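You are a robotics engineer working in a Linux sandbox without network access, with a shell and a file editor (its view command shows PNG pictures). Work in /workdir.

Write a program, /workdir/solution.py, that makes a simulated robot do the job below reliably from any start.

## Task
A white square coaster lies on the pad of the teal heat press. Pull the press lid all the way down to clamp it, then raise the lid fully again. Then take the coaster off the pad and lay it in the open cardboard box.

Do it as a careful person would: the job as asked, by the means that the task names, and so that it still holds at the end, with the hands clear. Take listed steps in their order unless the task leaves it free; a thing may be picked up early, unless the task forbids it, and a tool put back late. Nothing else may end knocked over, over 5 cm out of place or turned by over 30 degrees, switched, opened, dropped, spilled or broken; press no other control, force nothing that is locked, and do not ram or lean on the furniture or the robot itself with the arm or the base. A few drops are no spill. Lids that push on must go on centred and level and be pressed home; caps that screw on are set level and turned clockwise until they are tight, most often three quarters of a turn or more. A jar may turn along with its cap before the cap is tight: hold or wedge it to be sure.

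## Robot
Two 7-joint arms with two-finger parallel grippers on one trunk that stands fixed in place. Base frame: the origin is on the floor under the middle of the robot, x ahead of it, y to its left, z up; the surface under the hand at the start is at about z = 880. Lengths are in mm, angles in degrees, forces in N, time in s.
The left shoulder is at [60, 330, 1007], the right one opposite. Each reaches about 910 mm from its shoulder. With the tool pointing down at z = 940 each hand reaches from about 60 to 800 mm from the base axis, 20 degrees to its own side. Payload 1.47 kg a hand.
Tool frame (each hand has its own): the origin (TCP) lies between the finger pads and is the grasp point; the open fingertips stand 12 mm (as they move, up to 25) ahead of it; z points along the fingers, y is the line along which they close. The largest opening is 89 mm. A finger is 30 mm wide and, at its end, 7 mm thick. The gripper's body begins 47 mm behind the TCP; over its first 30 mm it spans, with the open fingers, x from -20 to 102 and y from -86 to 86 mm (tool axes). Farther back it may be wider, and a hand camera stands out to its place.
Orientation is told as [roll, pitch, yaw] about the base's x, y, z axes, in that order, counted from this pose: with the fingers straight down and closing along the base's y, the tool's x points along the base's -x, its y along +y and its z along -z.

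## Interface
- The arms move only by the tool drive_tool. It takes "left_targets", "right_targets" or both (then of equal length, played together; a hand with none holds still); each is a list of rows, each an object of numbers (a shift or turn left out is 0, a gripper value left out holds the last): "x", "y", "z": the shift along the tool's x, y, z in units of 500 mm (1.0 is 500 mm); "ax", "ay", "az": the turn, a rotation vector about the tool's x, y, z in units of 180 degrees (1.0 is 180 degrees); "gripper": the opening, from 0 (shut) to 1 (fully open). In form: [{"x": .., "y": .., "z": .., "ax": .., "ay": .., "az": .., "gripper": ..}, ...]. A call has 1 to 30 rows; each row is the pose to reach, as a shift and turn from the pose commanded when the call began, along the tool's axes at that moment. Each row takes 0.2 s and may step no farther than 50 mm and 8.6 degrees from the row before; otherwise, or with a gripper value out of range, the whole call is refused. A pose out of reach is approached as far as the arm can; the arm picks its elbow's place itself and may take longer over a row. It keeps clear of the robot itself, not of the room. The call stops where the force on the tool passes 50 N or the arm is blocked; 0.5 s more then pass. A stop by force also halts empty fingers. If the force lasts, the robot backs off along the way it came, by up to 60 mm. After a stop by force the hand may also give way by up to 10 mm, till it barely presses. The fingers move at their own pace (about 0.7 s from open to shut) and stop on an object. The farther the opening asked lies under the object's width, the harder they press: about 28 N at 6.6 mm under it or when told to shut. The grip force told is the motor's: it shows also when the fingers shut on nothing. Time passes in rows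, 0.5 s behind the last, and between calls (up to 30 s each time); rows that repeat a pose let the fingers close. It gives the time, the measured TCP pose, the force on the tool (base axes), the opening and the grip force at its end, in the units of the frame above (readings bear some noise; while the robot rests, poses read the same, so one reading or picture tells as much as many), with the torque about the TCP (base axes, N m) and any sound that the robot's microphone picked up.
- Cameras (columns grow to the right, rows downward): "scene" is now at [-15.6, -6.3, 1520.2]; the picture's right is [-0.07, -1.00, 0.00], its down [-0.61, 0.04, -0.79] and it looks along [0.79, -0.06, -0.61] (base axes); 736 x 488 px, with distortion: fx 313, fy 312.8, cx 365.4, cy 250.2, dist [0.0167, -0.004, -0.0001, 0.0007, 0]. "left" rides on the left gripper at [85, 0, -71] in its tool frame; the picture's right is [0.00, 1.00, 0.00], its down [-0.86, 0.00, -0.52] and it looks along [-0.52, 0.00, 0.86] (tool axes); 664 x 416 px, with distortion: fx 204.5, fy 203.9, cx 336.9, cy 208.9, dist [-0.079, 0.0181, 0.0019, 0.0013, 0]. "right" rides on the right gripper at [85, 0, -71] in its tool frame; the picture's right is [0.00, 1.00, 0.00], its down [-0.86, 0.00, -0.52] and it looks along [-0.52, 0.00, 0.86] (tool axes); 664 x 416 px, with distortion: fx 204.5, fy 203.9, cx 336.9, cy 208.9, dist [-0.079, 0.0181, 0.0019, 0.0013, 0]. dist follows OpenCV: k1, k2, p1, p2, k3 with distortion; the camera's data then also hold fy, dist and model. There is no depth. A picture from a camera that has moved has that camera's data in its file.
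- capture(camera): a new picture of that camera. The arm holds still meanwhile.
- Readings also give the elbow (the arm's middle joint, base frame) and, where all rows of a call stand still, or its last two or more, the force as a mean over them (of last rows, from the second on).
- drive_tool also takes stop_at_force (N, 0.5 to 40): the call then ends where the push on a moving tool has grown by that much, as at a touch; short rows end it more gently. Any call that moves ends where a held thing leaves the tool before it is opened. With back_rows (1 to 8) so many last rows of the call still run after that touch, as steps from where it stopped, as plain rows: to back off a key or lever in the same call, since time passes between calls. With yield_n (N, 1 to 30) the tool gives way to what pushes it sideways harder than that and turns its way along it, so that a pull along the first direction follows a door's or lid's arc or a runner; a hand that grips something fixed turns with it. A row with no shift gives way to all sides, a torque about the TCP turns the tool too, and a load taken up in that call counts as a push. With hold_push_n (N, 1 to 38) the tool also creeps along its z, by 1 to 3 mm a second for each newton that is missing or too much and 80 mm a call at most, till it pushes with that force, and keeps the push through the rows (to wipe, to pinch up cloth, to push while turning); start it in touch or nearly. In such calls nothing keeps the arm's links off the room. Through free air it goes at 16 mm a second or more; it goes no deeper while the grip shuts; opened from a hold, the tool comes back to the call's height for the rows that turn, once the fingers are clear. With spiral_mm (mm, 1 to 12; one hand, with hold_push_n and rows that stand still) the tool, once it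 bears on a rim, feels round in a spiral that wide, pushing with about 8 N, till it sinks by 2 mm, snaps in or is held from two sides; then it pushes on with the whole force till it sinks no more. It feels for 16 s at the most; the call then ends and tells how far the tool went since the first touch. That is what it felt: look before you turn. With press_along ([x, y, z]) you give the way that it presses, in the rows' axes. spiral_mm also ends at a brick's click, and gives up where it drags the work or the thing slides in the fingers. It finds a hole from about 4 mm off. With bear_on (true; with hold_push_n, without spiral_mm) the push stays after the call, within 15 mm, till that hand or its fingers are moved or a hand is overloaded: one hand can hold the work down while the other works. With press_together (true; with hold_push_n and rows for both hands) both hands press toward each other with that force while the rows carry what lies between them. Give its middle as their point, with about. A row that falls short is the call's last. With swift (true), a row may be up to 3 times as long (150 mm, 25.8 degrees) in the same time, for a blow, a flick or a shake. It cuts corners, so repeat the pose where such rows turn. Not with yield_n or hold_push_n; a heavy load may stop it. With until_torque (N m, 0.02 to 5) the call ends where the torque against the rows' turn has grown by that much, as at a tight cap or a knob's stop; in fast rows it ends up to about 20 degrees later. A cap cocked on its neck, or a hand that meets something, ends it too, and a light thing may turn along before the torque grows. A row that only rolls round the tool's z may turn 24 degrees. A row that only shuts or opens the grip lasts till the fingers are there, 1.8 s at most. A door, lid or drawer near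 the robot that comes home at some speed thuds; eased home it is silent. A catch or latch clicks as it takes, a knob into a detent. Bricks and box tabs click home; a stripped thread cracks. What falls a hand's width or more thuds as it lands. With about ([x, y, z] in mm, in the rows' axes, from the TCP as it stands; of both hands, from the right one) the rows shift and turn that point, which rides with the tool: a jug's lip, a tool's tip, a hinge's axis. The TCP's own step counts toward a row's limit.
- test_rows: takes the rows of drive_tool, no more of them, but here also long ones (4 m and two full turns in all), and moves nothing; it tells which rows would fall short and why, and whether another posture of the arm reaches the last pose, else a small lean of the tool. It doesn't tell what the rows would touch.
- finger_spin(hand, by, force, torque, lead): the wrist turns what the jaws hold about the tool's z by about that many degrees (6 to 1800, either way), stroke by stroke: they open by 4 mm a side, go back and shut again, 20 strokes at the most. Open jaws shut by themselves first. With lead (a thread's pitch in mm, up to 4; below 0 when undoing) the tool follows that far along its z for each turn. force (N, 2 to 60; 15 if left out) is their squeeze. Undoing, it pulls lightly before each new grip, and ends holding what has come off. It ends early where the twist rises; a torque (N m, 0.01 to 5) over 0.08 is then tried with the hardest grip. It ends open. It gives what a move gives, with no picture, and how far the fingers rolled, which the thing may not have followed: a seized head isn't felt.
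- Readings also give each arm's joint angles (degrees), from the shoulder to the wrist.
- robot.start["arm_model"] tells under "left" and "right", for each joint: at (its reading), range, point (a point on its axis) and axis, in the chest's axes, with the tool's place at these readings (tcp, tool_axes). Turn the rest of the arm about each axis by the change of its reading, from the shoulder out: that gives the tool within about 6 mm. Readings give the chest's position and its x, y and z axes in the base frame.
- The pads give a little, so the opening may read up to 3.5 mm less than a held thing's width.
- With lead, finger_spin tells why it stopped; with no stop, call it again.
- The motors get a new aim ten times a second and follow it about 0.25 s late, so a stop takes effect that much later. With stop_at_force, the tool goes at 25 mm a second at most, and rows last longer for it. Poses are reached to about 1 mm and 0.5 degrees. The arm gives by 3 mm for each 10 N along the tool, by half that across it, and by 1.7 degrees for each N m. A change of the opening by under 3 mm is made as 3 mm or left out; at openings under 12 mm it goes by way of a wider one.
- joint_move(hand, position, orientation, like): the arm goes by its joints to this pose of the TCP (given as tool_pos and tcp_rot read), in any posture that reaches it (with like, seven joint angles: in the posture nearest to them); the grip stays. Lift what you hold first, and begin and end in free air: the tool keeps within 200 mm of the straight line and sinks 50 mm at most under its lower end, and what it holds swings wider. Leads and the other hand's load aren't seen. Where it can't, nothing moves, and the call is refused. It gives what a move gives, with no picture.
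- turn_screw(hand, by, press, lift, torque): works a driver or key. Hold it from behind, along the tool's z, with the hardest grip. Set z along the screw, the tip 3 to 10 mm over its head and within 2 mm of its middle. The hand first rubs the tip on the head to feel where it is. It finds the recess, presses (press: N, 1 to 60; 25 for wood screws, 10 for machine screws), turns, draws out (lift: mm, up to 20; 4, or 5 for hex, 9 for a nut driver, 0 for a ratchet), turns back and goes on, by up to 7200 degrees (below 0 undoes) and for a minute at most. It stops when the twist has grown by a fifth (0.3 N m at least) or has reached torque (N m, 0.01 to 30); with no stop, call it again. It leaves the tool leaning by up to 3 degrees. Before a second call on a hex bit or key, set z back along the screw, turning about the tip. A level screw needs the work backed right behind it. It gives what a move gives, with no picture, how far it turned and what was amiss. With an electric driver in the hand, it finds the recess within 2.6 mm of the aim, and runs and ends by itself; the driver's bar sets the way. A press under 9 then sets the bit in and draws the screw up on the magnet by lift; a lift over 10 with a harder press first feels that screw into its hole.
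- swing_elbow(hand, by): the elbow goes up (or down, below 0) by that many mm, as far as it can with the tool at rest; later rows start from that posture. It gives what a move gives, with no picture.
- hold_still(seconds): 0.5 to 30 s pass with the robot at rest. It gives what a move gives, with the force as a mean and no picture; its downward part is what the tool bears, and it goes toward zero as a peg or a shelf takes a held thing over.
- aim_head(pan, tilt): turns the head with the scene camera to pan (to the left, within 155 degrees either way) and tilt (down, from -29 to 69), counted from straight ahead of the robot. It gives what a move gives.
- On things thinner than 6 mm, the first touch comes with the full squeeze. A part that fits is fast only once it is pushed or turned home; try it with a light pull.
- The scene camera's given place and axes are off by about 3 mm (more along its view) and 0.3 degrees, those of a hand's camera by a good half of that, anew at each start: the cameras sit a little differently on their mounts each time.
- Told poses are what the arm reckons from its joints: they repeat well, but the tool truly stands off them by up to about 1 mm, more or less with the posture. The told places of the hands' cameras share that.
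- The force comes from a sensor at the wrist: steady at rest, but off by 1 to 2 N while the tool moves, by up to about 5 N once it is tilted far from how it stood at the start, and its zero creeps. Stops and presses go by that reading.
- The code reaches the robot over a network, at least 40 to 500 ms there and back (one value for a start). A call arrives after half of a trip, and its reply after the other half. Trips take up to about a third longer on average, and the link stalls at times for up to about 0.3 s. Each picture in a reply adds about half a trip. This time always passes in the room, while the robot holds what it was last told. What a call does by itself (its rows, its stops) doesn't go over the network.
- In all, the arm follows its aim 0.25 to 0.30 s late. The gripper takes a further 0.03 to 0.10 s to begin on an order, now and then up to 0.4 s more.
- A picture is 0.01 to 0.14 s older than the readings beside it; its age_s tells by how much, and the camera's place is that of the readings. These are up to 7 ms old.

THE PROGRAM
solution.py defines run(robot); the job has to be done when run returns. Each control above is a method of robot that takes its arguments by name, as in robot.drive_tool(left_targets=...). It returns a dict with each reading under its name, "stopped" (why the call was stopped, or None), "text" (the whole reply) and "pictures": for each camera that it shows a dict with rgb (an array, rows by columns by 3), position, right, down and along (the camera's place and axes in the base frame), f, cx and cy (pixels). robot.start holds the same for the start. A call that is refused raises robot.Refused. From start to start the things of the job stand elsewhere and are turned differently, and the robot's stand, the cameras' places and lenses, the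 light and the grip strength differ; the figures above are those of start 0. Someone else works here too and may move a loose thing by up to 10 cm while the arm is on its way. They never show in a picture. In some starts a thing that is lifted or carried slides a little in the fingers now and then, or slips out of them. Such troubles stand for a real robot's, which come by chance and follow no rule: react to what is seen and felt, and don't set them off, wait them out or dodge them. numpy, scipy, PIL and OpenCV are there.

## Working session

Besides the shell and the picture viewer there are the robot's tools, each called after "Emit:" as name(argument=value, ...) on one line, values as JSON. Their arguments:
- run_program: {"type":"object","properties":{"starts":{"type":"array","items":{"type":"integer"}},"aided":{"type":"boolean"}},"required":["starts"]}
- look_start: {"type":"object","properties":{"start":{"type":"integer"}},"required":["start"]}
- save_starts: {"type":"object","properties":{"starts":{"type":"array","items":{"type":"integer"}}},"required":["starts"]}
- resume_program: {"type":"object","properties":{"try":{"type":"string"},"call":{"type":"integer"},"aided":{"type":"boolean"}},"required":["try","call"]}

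Start 0 reads:
time_s: 0.0
left_tool_pos: [327.1, 330.4, 1229.5]
left_tcp_rot: [-0.1, 0.0, 0.0]
left_contact_force: [0.0, 0.0, 0.0]
left_wrist_torque: [0.0, 0.0, 0.0]
left_finger_gap: 88.7
left_grasp_force: 0.1
left_joint angles: [87.1, -51.3, -32.7, 97.0, -31.0, 125.1, -133.8]
left_elbow: [78.1, 531.9, 1225.0]
right_tool_pos: [326.9, -329.6, 1229.5]
right_tcp_rot: [-0.1, 0.0, 0.0]
right_contact_force: [0.0, 0.0, 0.0]
right_wrist_torque: [0.0, 0.0, 0.0]
right_finger_gap: 88.7
right_grasp_force: 0.1
right_joint angles: [60.3, -40.1, -28.4, 99.1, -20.0, 116.0, -151.2]
right_elbow: [5.9, -476.0, 1261.1]
chest position: [0.3, -0.0, 1007.1]
chest axes: [[1.0, 0.0, 0.0], [0.0, 1.0, 0.0], [0.0, 0.0, 1.0]]
head pan, tilt: [-4.2, 37.4]
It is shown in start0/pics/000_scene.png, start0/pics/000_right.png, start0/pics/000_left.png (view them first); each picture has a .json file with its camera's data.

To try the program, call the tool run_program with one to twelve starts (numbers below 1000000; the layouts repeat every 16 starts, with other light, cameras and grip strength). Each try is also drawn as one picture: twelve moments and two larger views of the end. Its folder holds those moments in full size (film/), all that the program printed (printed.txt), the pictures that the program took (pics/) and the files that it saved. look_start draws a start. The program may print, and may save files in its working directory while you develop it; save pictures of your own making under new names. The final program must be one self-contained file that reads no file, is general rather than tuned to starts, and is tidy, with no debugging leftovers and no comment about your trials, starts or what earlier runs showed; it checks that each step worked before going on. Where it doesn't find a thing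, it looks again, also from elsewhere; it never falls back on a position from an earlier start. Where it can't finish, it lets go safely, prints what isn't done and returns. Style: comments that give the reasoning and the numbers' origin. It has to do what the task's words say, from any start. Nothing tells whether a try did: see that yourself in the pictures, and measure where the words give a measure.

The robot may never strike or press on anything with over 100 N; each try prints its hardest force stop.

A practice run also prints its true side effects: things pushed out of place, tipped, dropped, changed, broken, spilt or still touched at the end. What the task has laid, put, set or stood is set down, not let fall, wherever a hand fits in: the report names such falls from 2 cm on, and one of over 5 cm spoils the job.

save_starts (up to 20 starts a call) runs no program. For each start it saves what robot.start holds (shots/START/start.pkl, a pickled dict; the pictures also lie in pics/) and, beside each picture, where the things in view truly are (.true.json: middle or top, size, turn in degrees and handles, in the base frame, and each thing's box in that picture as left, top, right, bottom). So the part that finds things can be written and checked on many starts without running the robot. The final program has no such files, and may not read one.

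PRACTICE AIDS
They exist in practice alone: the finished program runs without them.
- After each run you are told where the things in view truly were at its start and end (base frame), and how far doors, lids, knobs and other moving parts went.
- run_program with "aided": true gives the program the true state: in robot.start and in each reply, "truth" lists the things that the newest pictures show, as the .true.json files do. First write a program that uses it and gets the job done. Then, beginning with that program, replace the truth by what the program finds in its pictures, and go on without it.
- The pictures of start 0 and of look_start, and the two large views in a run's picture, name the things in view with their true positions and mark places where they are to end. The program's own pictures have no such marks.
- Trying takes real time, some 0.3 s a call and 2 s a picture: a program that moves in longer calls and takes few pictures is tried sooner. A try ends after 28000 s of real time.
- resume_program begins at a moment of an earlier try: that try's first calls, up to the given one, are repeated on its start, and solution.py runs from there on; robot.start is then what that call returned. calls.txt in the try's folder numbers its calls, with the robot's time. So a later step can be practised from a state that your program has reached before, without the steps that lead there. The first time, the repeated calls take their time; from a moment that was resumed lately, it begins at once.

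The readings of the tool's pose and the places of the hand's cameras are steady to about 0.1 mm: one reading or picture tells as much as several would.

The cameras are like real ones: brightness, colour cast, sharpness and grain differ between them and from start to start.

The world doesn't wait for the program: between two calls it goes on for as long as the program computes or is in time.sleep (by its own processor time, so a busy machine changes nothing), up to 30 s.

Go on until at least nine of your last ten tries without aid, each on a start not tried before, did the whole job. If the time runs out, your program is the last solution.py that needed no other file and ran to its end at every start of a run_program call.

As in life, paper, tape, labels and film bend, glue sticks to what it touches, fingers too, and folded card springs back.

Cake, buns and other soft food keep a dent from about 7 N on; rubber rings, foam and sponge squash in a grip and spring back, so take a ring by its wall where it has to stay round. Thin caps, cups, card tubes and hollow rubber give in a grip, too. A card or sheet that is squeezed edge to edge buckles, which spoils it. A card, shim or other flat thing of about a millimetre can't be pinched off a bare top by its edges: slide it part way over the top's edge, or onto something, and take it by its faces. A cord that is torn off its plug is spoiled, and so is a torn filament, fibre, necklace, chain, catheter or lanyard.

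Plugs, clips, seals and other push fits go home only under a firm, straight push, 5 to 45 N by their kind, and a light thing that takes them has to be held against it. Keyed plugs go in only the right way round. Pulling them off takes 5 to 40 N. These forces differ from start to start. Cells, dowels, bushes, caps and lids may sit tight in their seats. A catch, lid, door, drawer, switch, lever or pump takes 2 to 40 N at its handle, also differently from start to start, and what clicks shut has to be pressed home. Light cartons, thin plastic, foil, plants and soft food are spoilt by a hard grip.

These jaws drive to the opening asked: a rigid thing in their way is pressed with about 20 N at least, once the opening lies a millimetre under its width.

```bash
cd /workdir; ls -laR . | head -50; cat start0/pics/*.json; python3 -c "import cv2, scipy, numpy; print(cv2.__version__, scipy.__version__, numpy.__version__)"; nproc; free -g
```

```text
.:
total 16
drwxr-xr-x  4 agent agent 4096 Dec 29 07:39 .
drwxr-xr-x 22 root  root  4096 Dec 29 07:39 ..
drwxr-xr-x  2 agent agent 4096 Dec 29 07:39 pics
drwxr-xr-x  3 agent agent 4096 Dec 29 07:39 start0

./pics:
total 8
drwxr-xr-x 2 agent agent 4096 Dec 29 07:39 .
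drwxr-xr-x 4 agent agent 4096 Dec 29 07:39 ..

./start0:
total 12
drwxr-xr-x 3 agent agent 4096 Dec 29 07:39 .
drwxr-xr-x 4 agent agent 4096 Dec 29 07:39 ..
drwxr-xr-x 2 agent agent 4096 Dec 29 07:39 pics

./start0/pics:
total 1280
drwxr-xr-x 2 agent agent   4096 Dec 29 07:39 .
drwxr-xr-x 3 agent agent   4096 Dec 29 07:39 ..
-rw-r--r-- 1 agent agent    272 Jan  1  1970 000_left.json
-rw-r--r-- 1 agent agent 344941 Jan  1  1970 000_left.png
-rw-r--r-- 1 agent agent    271 Jan  1  1970 000_right.json
-rw-r--r-- 1 agent agent 413721 Jan  1  1970 000_right.png
-rw-r--r-- 1 agent agent    274 Jan  1  1970 000_scene.json
-rw-r--r-- 1 agent agent 521284 Jan  1  1970 000_scene.png
{"position": [242.3, 330.9, 1299.3], "right": [-0.0002, 1.0, -0.0025], "down": [0.8554, 0.0016, 0.5178], "along": [0.5178, -0.0021, -0.8554], "f": 204.5, "cx": 336.9, "cy": 208.9, "fy": 203.9, "dist": [-0.079, 0.0181, 0.0019, 0.0013, 0], "model": "radial", "age_s": 0.031}{"position": [242.2, -329.9, 1299.3], "right": [0.0005, 1.0, -0.002], "down": [0.8555, 0.0006, 0.5178], "along": [0.5178, -0.0019, -0.8555], "f": 204.5, "cx": 336.9, "cy": 208.9, "fy": 203.9, "dist": [-0.079, 0.0181, 0.0019, 0.0013, 0], "model": "radial", "age_s": 0.039}{"position": [-15.6, -6.3, 1520.2], "right": [-0.0727, -0.9974, 0.0], "down": [-0.6059, 0.0442, -0.7943], "along": [0.7922, -0.0578, -0.6075], "f": 313.0, "cx": 365.4, "cy": 250.2, "fy": 312.8, "dist": [0.0167, -0.004, -0.0001, 0.0007, 0], "model": "radial", "age_s": 0.035}4.12.0 1.16.1 2.3.5
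2
               total        used        free      shared  buff/cache   available
Mem:               3           0           3           0           0           3
Swap:              0           0           0
```

View /workdir/start0/pics/000_scene.png

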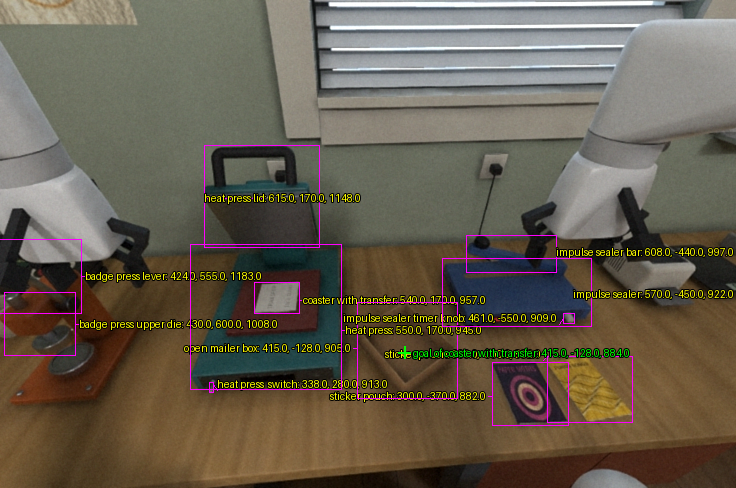

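View /workdir/start0/pics/000_left.png

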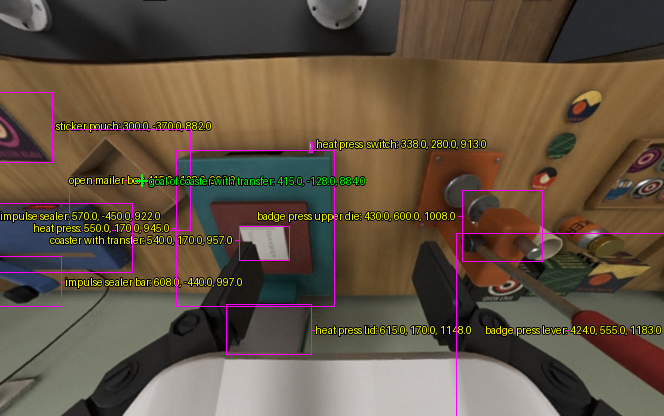

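View /workdir/start0/pics/000_right.png

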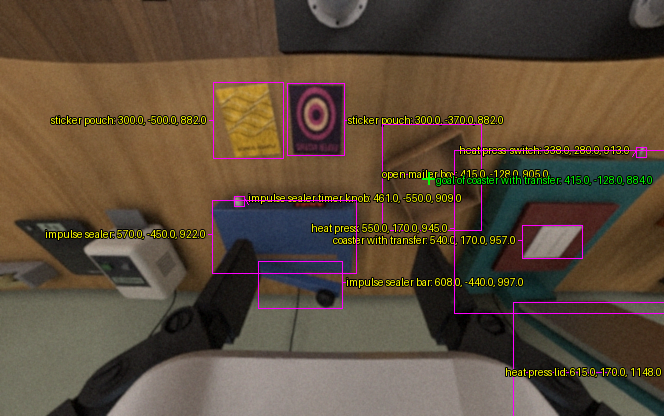

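Emit:
save_starts(starts=[0,1,2,3,4,5,6,7,8,9,10,11,12,13,14,15])

```text
shots/0: start.pkl, pics/000_scene.true.json, pics/000_right.true.json, pics/000_left.true.json
shots/1: start.pkl, pics/000_scene.true.json, pics/000_right.true.json, pics/000_left.true.json
shots/2: start.pkl, pics/000_scene.true.json, pics/000_right.true.json, pics/000_left.true.json
shots/3: start.pkl, pics/000_scene.true.json, pics/000_right.true.json, pics/000_left.true.json
shots/4: start.pkl, pics/000_scene.true.json, pics/000_right.true.json, pics/000_left.true.json
shots/5: start.pkl, pics/000_scene.true.json, pics/000_right.true.json, pics/000_left.true.json
shots/6: start.pkl, pics/000_scene.true.json, pics/000_right.true.json, pics/000_left.true.json
shots/7: start.pkl, pics/000_scene.true.json, pics/000_right.true.json, pics/000_left.true.json
shots/8: start.pkl, pics/000_scene.true.json, pics/000_right.true.json, pics/000_left.true.json
shots/9: start.pkl, pics/000_scene.true.json, pics/000_right.true.json, pics/000_left.true.json
shots/10: start.pkl, pics/000_scene.true.json, pics/000_right.true.json, pics/000_left.true.json
shots/11: start.pkl, pics/000_scene.true.json, pics/000_right.true.json, pics/000_left.true.json
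shots/12: start.pkl, pics/000_scene.true.json, pics/000_right.true.json, pics/000_left.true.json
shots/13: start.pkl, pics/000_scene.true.json, pics/000_right.true.json, pics/000_left.true.json
shots/14: start.pkl, pics/000_scene.true.json, pics/000_right.true.json, pics/000_left.true.json
shots/15: start.pkl, pics/000_scene.true.json, pics/000_right.true.json, pics/000_left.true.json
```

```bash
cd /workdir; ls shots/0 shots/0/pics; cat shots/0/pics/000_scene.true.json; echo; python3 -c "
import pickle
s=pickle.load(open('shots/0/start.pkl','rb'))
for k,v in s.items():
    if k=='pictures':
        for c,p in v.items(): print(c,{a:(b if a!='rgb' else b.shape) for a,b in p.items()})
    else: print(k,repr(v))
"
```

```text
shots/0:
pics
start.pkl

shots/0/pics:
000_left.json
000_left.png
000_left.true.json
000_right.json
000_right.png
000_right.true.json
000_scene.json
000_scene.png
000_scene.true.json
{"time_s": 0.0, "things": [{"name": "heat press lid", "centre": [615.0, 170.0, 1148.0], "handles": [[604.0, 170.0, 1298.0]], "moves": "turns", "axis": [0.0, 1.0, 0.0], "pivot": [705.0, 170.0, 1005.0], "now": 65.0, "shut_open": [0.0, 65.0], "box": [204, 145, 319, 247]}, {"name": "coaster with transfer", "centre": [540.0, 170.0, 957.0], "size": [95.0, 95.0, 4.0], "yaw": 0.0, "tilt": 0, "foot_top_z": [955.0, 959.0], "box": [254, 282, 299, 313]}, {"name": "mailer", "top": [415.0, -128.0, 884.0], "size": [162.0, 142.0], "yaw": -149.0}, {"name": "badge press lever", "centre": [424.0, 555.0, 1183.0], "handles": [[407.0, 555.0, 1248.0]], "moves": "turns", "axis": [0.0, -1.0, 0.0], "pivot": [460.0, 555.0, 1050.0], "now": -0.0, "shut_open": [0.0, 70.0], "box": [-16, 239, 81, 313]}, {"name": "heat press  switch", "centre": [338.0, 280.0, 913.0], "handles": [[335.0, 280.0, 912.0]],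 "moves": "turns", "axis": [0.0, 1.0, 0.0], "pivot": [350.0, 280.0, 917.0], "now": -0.0, "shut_open": [0.0, 38.0], "box": [209, 382, 213, 392]}, {"name": "sticker pouch", "centre": [300.0, -370.0, 882.0], "size": [100.0, 130.0, 4.0], "yaw": -91.0, "tilt": 0, "foot_top_z": [880.0, 884.0], "box": [492, 362, 568, 425]}, {"name": "badge press upper die", "centre": [430.0, 600.0, 1008.0], "moves": "slides", "axis": [0.0, 0.0, -1.0], "now": -0.0, "shut_open": [0.0, 46.0], "box": [4, 292, 75, 355]}, {"name": "impulse sealer bar", "centre": [608.0, -440.0, 997.0], "handles": [[608.0, -356.0, 1058.0]], "moves": "turns", "axis": [-1.0, 0.0, 0.0], "pivot": [608.0, -590.0, 950.0], "now": -0.0, "shut_open": [0.0, 18.0], "box": [466, 235, 556, 272]}, {"name": "sticker pouch", "centre": [300.0, -500.0, 882.0], "size": [100.0, 130.0, 4.0], "yaw": -86.0, "tilt": 0, "foot_top_z": [880.0, 884.0], "box": [547, 356, 632, 422]}, {"name": "open mailer box", "centre": [415.0, -128.0, 905.0], "size": [170.0, 150.0, 50.0], "yaw": -149.0, "tilt": 0, "foot_top_z": [880.0, 930.0], "box": [357, 302, 457, 398]}, {"name": "impulse sealer timer knob", "centre": [461.0, -550.0, 909.0], "handles": [[459.0, -550.0, 909.0]], "moves": "turns", "axis": [1.0, 0.0, 0.0], "pivot": [470.0, -550.0, 909.0], "now": 0.0, "shut_open": [0.0, 270.0], "box": [563, 313, 574, 323]}, {"name": "heat press", "centre": [550.0, 170.0, 945.0], "size": [300.0, 400.0, 130.0], "yaw": -90.0, "tilt": 0, "foot_top_z": [880.0, 1010.0], "box": [190, 244, 341, 389]}, {"name": "impulse sealer", "centre": [570.0, -450.0, 922.0], "size": [320.0, 200.0, 85.0], "yaw": -90.0, "tilt": 0, "foot_top_z": [880.0, 965.0], "box": [442, 258, 591, 326]}]}
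stopped None
text 'time_s: 0.0\nleft_tool_pos: [327.1, 330.4, 1229.5]\nleft_tcp_rot: [-0.1, 0.0, 0.0]\nleft_contact_force: [0.0, 0.0, 0.0]\nleft_wrist_torque: [0.0, 0.0, 0.0]\nleft_finger_gap: 88.7\nleft_grasp_force: 0.1\nleft_joint angles: [87.1, -51.3, -32.7, 97.0, -31.0, 125.1, -133.8]\nleft_elbow: [78.1, 531.9, 1225.0]\nright_tool_pos: [326.9, -329.6, 1229.5]\nright_tcp_rot: [-0.1, 0.0, 0.0]\nright_contact_force: [0.0, 0.0, 0.0]\nright_wrist_torque: [0.0, 0.0, 0.0]\nright_finger_gap: 88.7\nright_grasp_force: 0.1\nright_joint angles: [60.3, -40.1, -28.4, 99.1, -20.0, 116.0, -151.2]\nright_elbow: [5.9, -476.0, 1261.1]\nchest position: [0.3, -0.0, 1007.1]\nchest axes: [[1.0, 0.0, 0.0], [0.0, 1.0, 0.0], [0.0, 0.0, 1.0]]\nhead pan, tilt: [-4.2, 37.4]'
time_s 0.0
left_tool_pos [327.1, 330.4, 1229.5]
left_tcp_rot [-0.1, 0.0, 0.0]
left_contact_force [0.0, 0.0, 0.0]
left_wrist_torque [0.0, 0.0, 0.0]
left_finger_gap 88.7
left_grasp_force 0.1
left_joint angles [87.1, -51.3, -32.7, 97.0, -31.0, 125.1, -133.8]
left_elbow [78.1, 531.9, 1225.0]
right_tool_pos [326.9, -329.6, 1229.5]
right_tcp_rot [-0.1, 0.0, 0.0]
right_contact_force [0.0, 0.0, 0.0]
right_wrist_torque [0.0, 0.0, 0.0]
right_finger_gap 88.7
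right_grasp_force 0.1
right_joint angles [60.3, -40.1, -28.4, 99.1, -20.0, 116.0, -151.2]
right_elbow [5.9, -476.0, 1261.1]
chest position [0.3, -0.0, 1007.1]
chest axes [[1.0, 0.0, 0.0], [0.0, 1.0, 0.0], [0.0, 0.0, 1.0]]
head pan, tilt [-4.2, 37.4]
scene {'position': array([ -15.6,   -6.3, 1520.2]), 'right': array([-0.0727, -0.9974,  0.    ]), 'down': array([-0.6059,  0.0442, -0.7943]), 'along': array([ 0.7922, -0.0578, -0.6075]), 'f': 313.0, 'cx': 365.4, 'cy': 250.2, 'fy': 312.8, 'dist': array([ 0.0167, -0.004 , -0.0001,  0.0007,  0.    ]), 'model': 'radial', 'age_s': 0.035, 'rgb': (488, 736, 3)}
right {'position': array([ 242.2, -329.9, 1299.3]), 'right': array([ 5.e-04,  1.e+00, -2.e-03]), 'down': array([8.555e-01, 6.000e-04, 5.178e-01]), 'along': array([ 0.5178, -0.0019, -0.8555]), 'f': 204.5, 'cx': 336.9, 'cy': 208.9, 'fy': 203.9, 'dist': array([-0.079 ,  0.0181,  0.0019,  0.0013,  0.    ]), 'model': 'radial', 'age_s': 0.039, 'rgb': (416, 664, 3)}
left {'position': array([ 242.3,  330.9, 1299.3]), 'right': array([-2.0e-04,  1.0e+00, -2.5e-03]), 'down': array([0.8554, 0.0016, 0.5178]), 'along': array([ 0.5178, -0.0021, -0.8554]), 'f': 204.5, 'cx': 336.9, 'cy': 208.9, 'fy': 203.9, 'dist': array([-0.079 ,  0.0181,  0.0019,  0.0013,  0.    ]), 'model': 'radial', 'age_s': 0.031, 'rgb': (416, 664, 3)}
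arm_model {'left': {'at': [87.08, -51.3, -32.67, 97.03, -30.96, 125.08, -133.79], 'range': [[-175.0, 175.0], [-116.0, 118.0], [-175.0, 175.0], [-3.0, 181.0], [-175.0, 175.0], [-95.0, 178.0], [-175.0, 175.0]], 'point': [[60.0, 330.0, 0.0], [60.0, 330.0, 0.0], [48.3, 558.4, 183.2], [78.1, 532.2, 217.7], [274.4, 385.5, 469.1], [274.4, 385.5, 469.1], [327.1, 330.5, 372.2]], 'axis': [[0.0, 0.0, -1.0], [0.9987, 0.051, 0.0], [0.0398, -0.7794, -0.6252], [0.8235, 0.38, -0.4213], [-0.5666, 0.5897, -0.5755], [0.7214, 0.6925, -0.0007], [-0.0001, 0.0012, 1.0]], 'slides': [False, False, False, False, False, False, False], 'tcp': [327.1, 330.4, 222.4], 'tool_axes': [[-1.0, -0.0006, -0.0001], [-0.0006, 1.0, -0.0012], [0.0001, -0.0012, -1.0]]}, 'right': {'at': [60.34, -40.13, -28.43, 99.12, -20.02, 116.03, -151.21], 'range': [[-175.0, 175.0], [-116.0, 118.0], [-175.0, 175.0], [-3.0, 181.0], [-175.0, 175.0], [-95.0, 178.0], [-175.0, 175.0]], 'point': [[60.0, -330.0, 0.0], [60.0, -330.0, 0.0], [-33.4, -494.1, 224.0], [5.7, -475.8, 253.8], [260.2, -366.1, 469.4], [260.2, -366.1, 469.4], [326.9, -329.6, 372.4]], 'axis': [[0.0, 0.0, 1.0], [-0.869, 0.4948, 0.0], [-0.3189, -0.5601, 0.7645], [-0.584, 0.7515, 0.3069], [0.7876, 0.433, 0.4385], [-0.4815, 0.8765, -0.0008], [0.0, -0.0009, -1.0]], 'slides': [False, False, False, False, False, False, False], 'tcp': [326.9, -329.7, 222.6], 'tool_axes': [[-1.0, 0.0001, 0.0], [0.0001, 1.0, -0.0009], [0.0, -0.0009, -1.0]]}}
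```

```bash
cd /workdir; mkdir -p view; python3 -c "
import cv2, numpy as np
for g in range(4):
    ims=[cv2.imread(f'shots/{g*4+i}/pics/000_scene.png') for i in range(4)]
    for i,im in enumerate(ims): cv2.putText(im,str(g*4+i),(10,30),0,1,(0,255,255),2)
    cv2.imwrite(f'view/m{g}.png',np.vstack([np.hstack(ims[:2]),np.hstack(ims[2:])]))
"
```

```text
(no output)
```

View /workdir/view/m0.png

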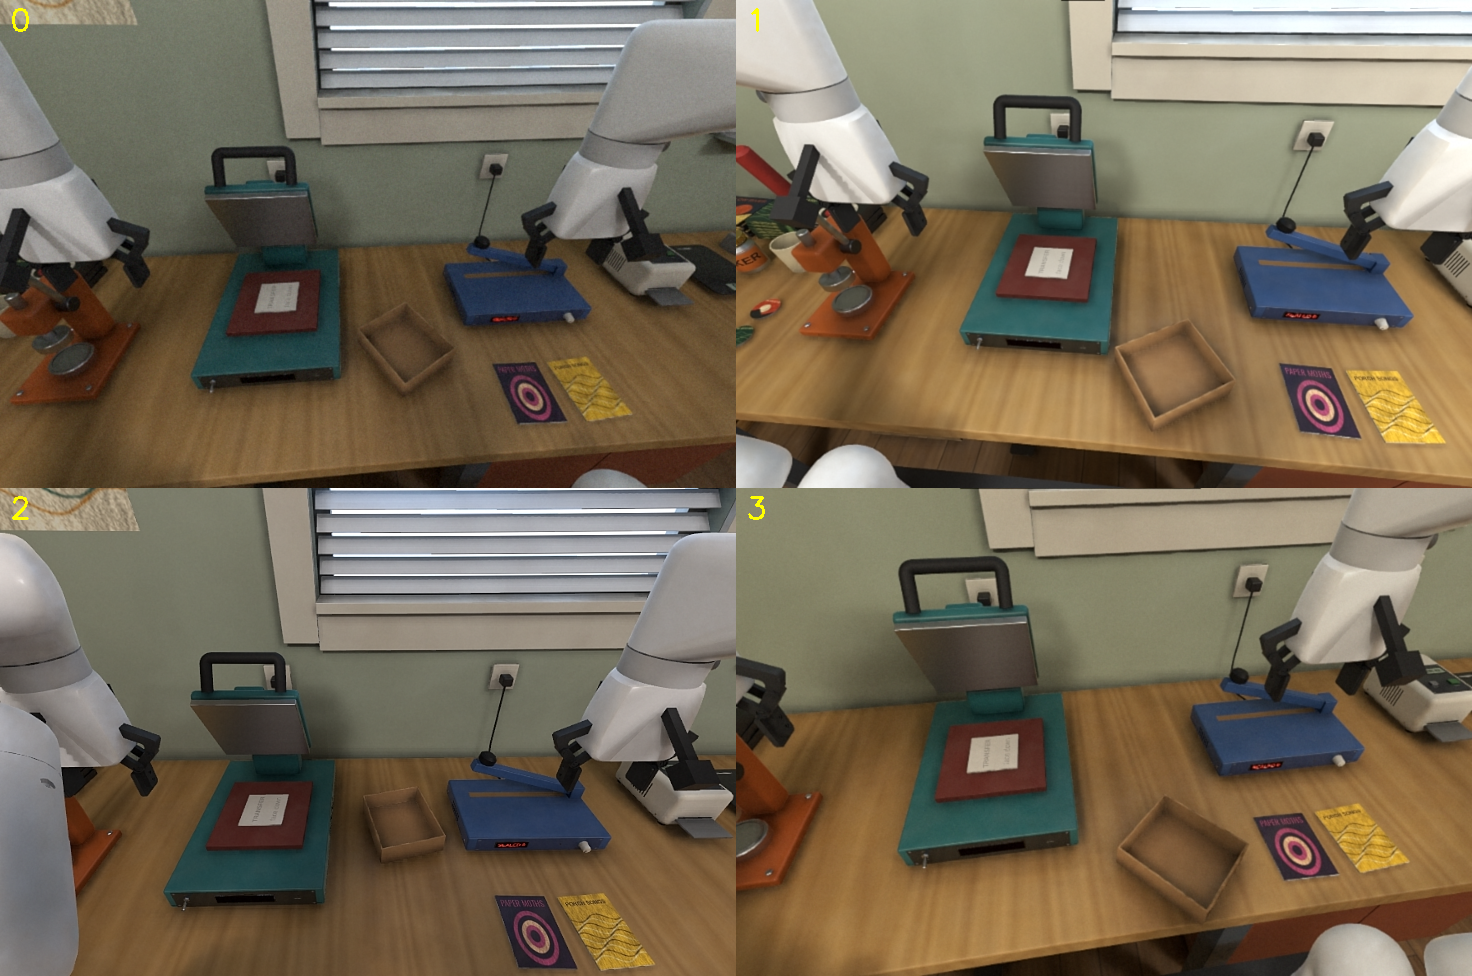

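View /workdir/view/m1.png

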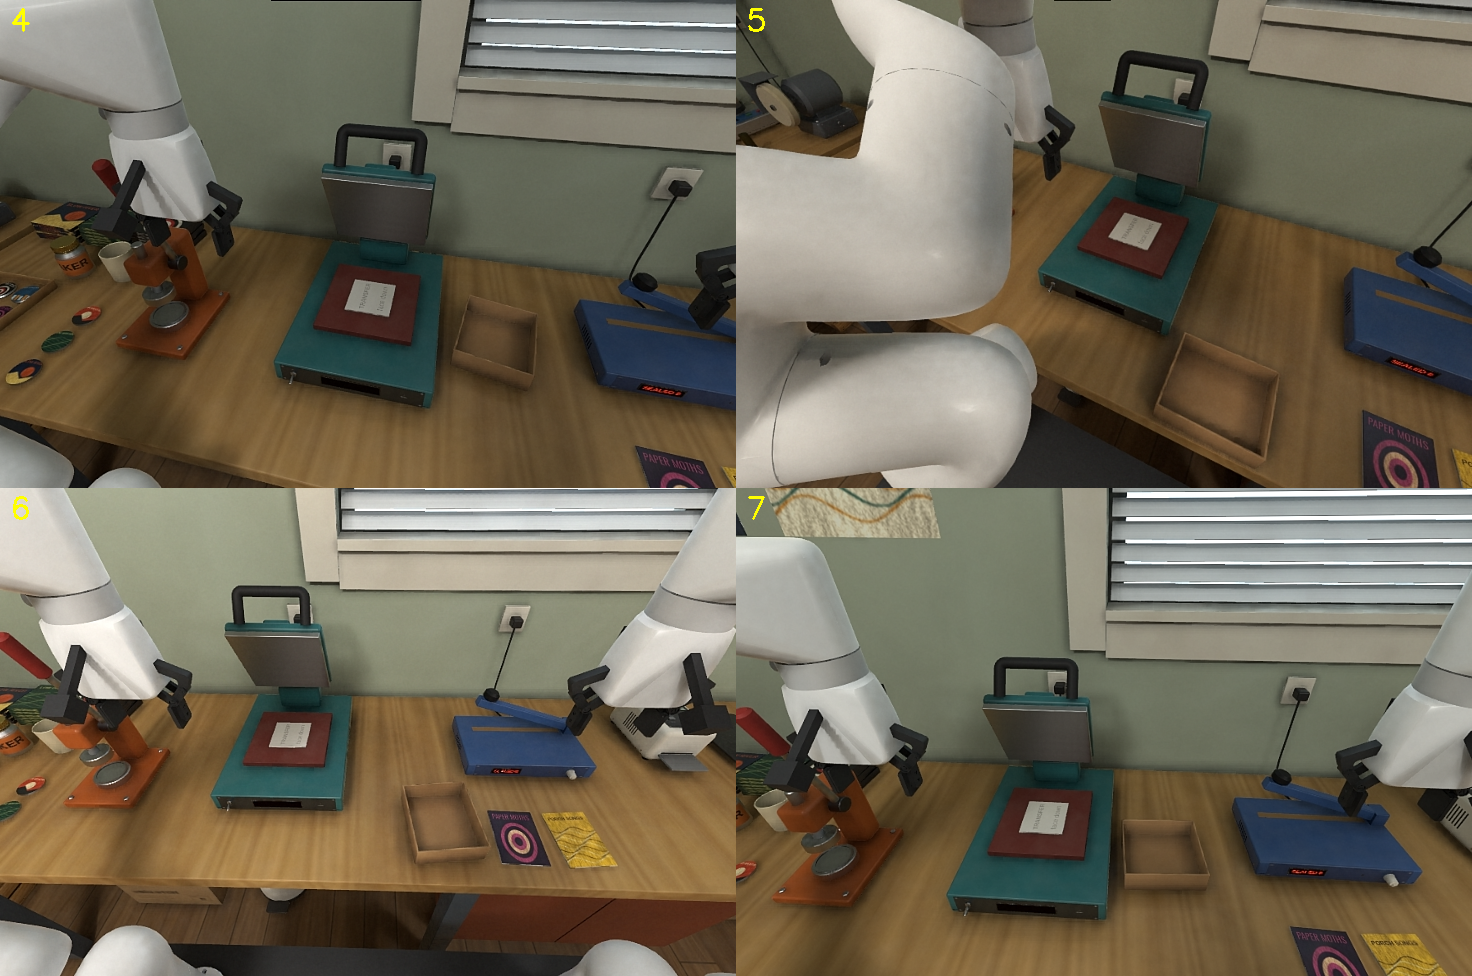

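View /workdir/view/m2.png

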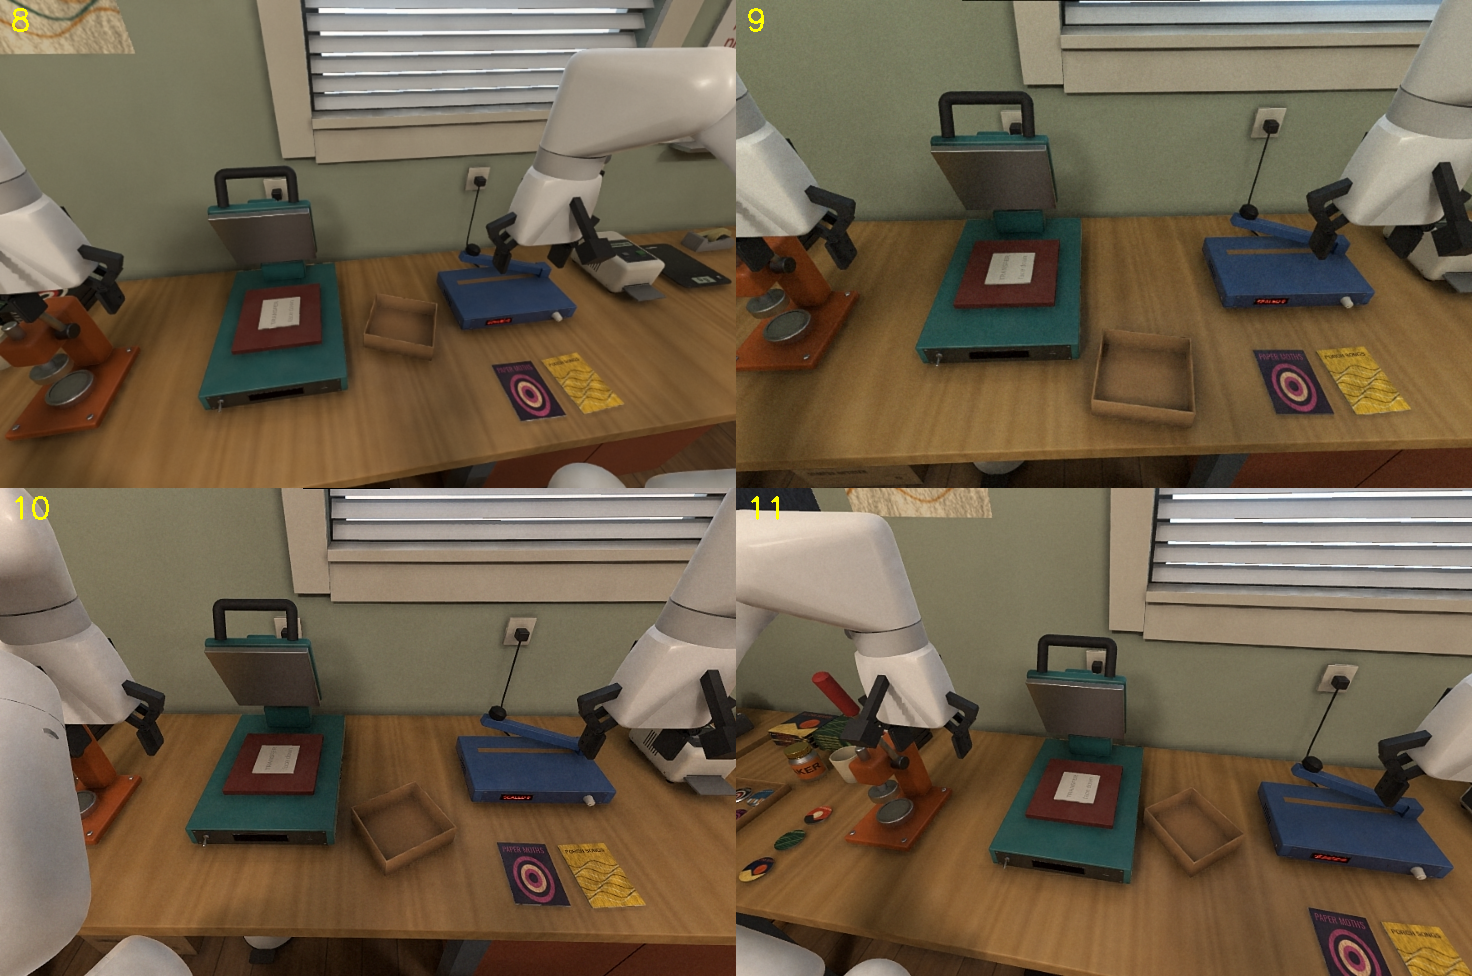

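View /workdir/view/m3.png

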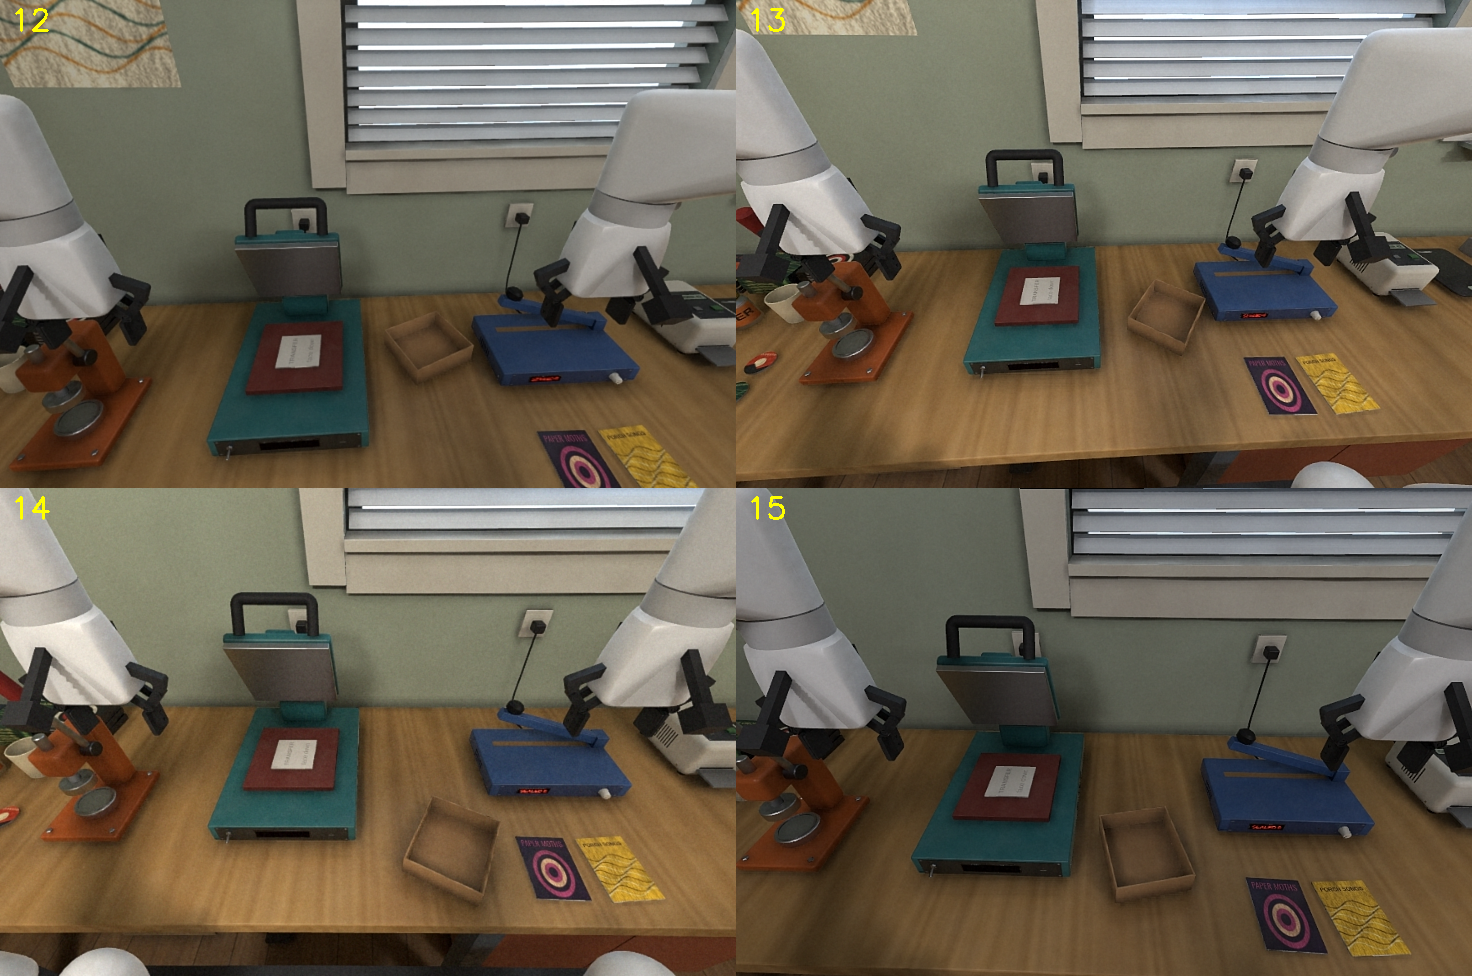

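```bash
cd /workdir; python3 -c "
import json,pickle
for s in range(16):
    T={}
    for c in ['scene','left','right']:
        for t in json.load(open(f'shots/{s}/pics/000_{c}.true.json'))['things']: T[t['name']]=t
    st=pickle.load(open(f'shots/{s}/start.pkl','rb'))
    print('==',s,st['left_tool_pos'],st['right_tool_pos'],st['chest position'],st['head pan, tilt'], st['pictures']['scene']['f'], st['pictures']['left']['f'])
    for n in ['heat press','heat press lid','coaster with transfer','open mailer box']:
        t=dict(T[n]); t.pop('box'); t.pop('name'); print('  ',n,t)
    print('   others',[ (n,t.get('centre')) for n,t in T.items() if n not in ['heat press','heat press lid','coaster with transfer','open mailer box'] and 'size' in t and 'centre' in t])
"
```

```text
== 0 [327.1, 330.4, 1229.5] [326.9, -329.6, 1229.5] [0.3, -0.0, 1007.1] [-4.2, 37.4] 313.0 204.5
   heat press {'centre': [550.0, 170.0, 945.0], 'size': [300.0, 400.0, 130.0], 'yaw': -90.0, 'tilt': 0, 'foot_top_z': [880.0, 1010.0]}
   heat press lid {'centre': [615.0, 170.0, 1148.0], 'handles': [[604.0, 170.0, 1298.0]], 'moves': 'turns', 'axis': [0.0, 1.0, 0.0], 'pivot': [705.0, 170.0, 1005.0], 'now': 65.0, 'shut_open': [0.0, 65.0]}
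   coaster with transfer {'centre': [540.0, 170.0, 957.0], 'size': [95.0, 95.0, 4.0], 'yaw': 0.0, 'tilt': 0, 'foot_top_z': [955.0, 959.0]}
   open mailer box {'centre': [415.0, -128.0, 905.0], 'size': [170.0, 150.0, 50.0], 'yaw': -149.0, 'tilt': 0, 'foot_top_z': [880.0, 930.0]}
   others [('sticker pouch', [300.0, -500.0, 882.0]), ('impulse sealer', [570.0, -450.0, 922.0])]
== 1 [327.3, 330.3, 1229.8] [327.4, -330.0, 1229.6] [-0.1, -0.1, 1006.9] [4.7, 42.2] 341.2 204.5
   heat press {'centre': [550.0, 170.0, 945.0], 'size': [300.0, 400.0, 130.0], 'yaw': -90.0, 'tilt': 0, 'foot_top_z': [880.0, 1010.0]}
   heat press lid {'centre': [615.0, 170.0, 1148.0], 'handles': [[604.0, 170.0, 1298.0]], 'moves': 'turns', 'axis': [0.0, 1.0, 0.0], 'pivot': [705.0, 170.0, 1005.0], 'now': 65.0, 'shut_open': [0.0, 65.0]}
   coaster with transfer {'centre': [540.0, 170.0, 957.0], 'size': [95.0, 95.0, 4.0], 'yaw': 0.0, 'tilt': 0, 'foot_top_z': [955.0, 959.0]}
   open mailer box {'centre': [321.0, -103.0, 905.0], 'size': [170.0, 150.0, 50.0], 'yaw': -62.0, 'tilt': 0, 'foot_top_z': [880.0, 930.0]}
   others [('sticker pouch', [300.0, -500.0, 882.0]), ('impulse sealer', [570.0, -450.0, 922.0])]
== 2 [327.2, 330.1, 1229.6] [326.8, -330.0, 1229.2] [-0.1, -0.2, 1006.9] [-1.0, 33.8] 335.0 204.5
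   heat press {'centre': [550.0, 220.0, 945.0], 'size': [300.0, 400.0, 130.0], 'yaw': -90.0, 'tilt': 0, 'foot_top_z': [880.0, 1010.0]}
   heat press lid {'centre': [615.0, 220.0, 1148.0], 'handles': [[604.0, 220.0, 1298.0]], 'moves': 'turns', 'axis': [0.0, 1.0, 0.0], 'pivot': [705.0, 220.0, 1005.0], 'now': 65.0, 'shut_open': [0.0, 65.0]}
   coaster with transfer {'centre': [540.0, 220.0, 957.0], 'size': [95.0, 95.0, 4.0], 'yaw': 0.0, 'tilt': 0, 'foot_top_z': [955.0, 959.0]}Traceback (most recent call last):
  File "<string>", line 10, in <module>
    t=dict(T[n]); t.pop('box'); t.pop('name'); print('  ',n,t)
           ~^^^
KeyError: 'open mailer box'
```

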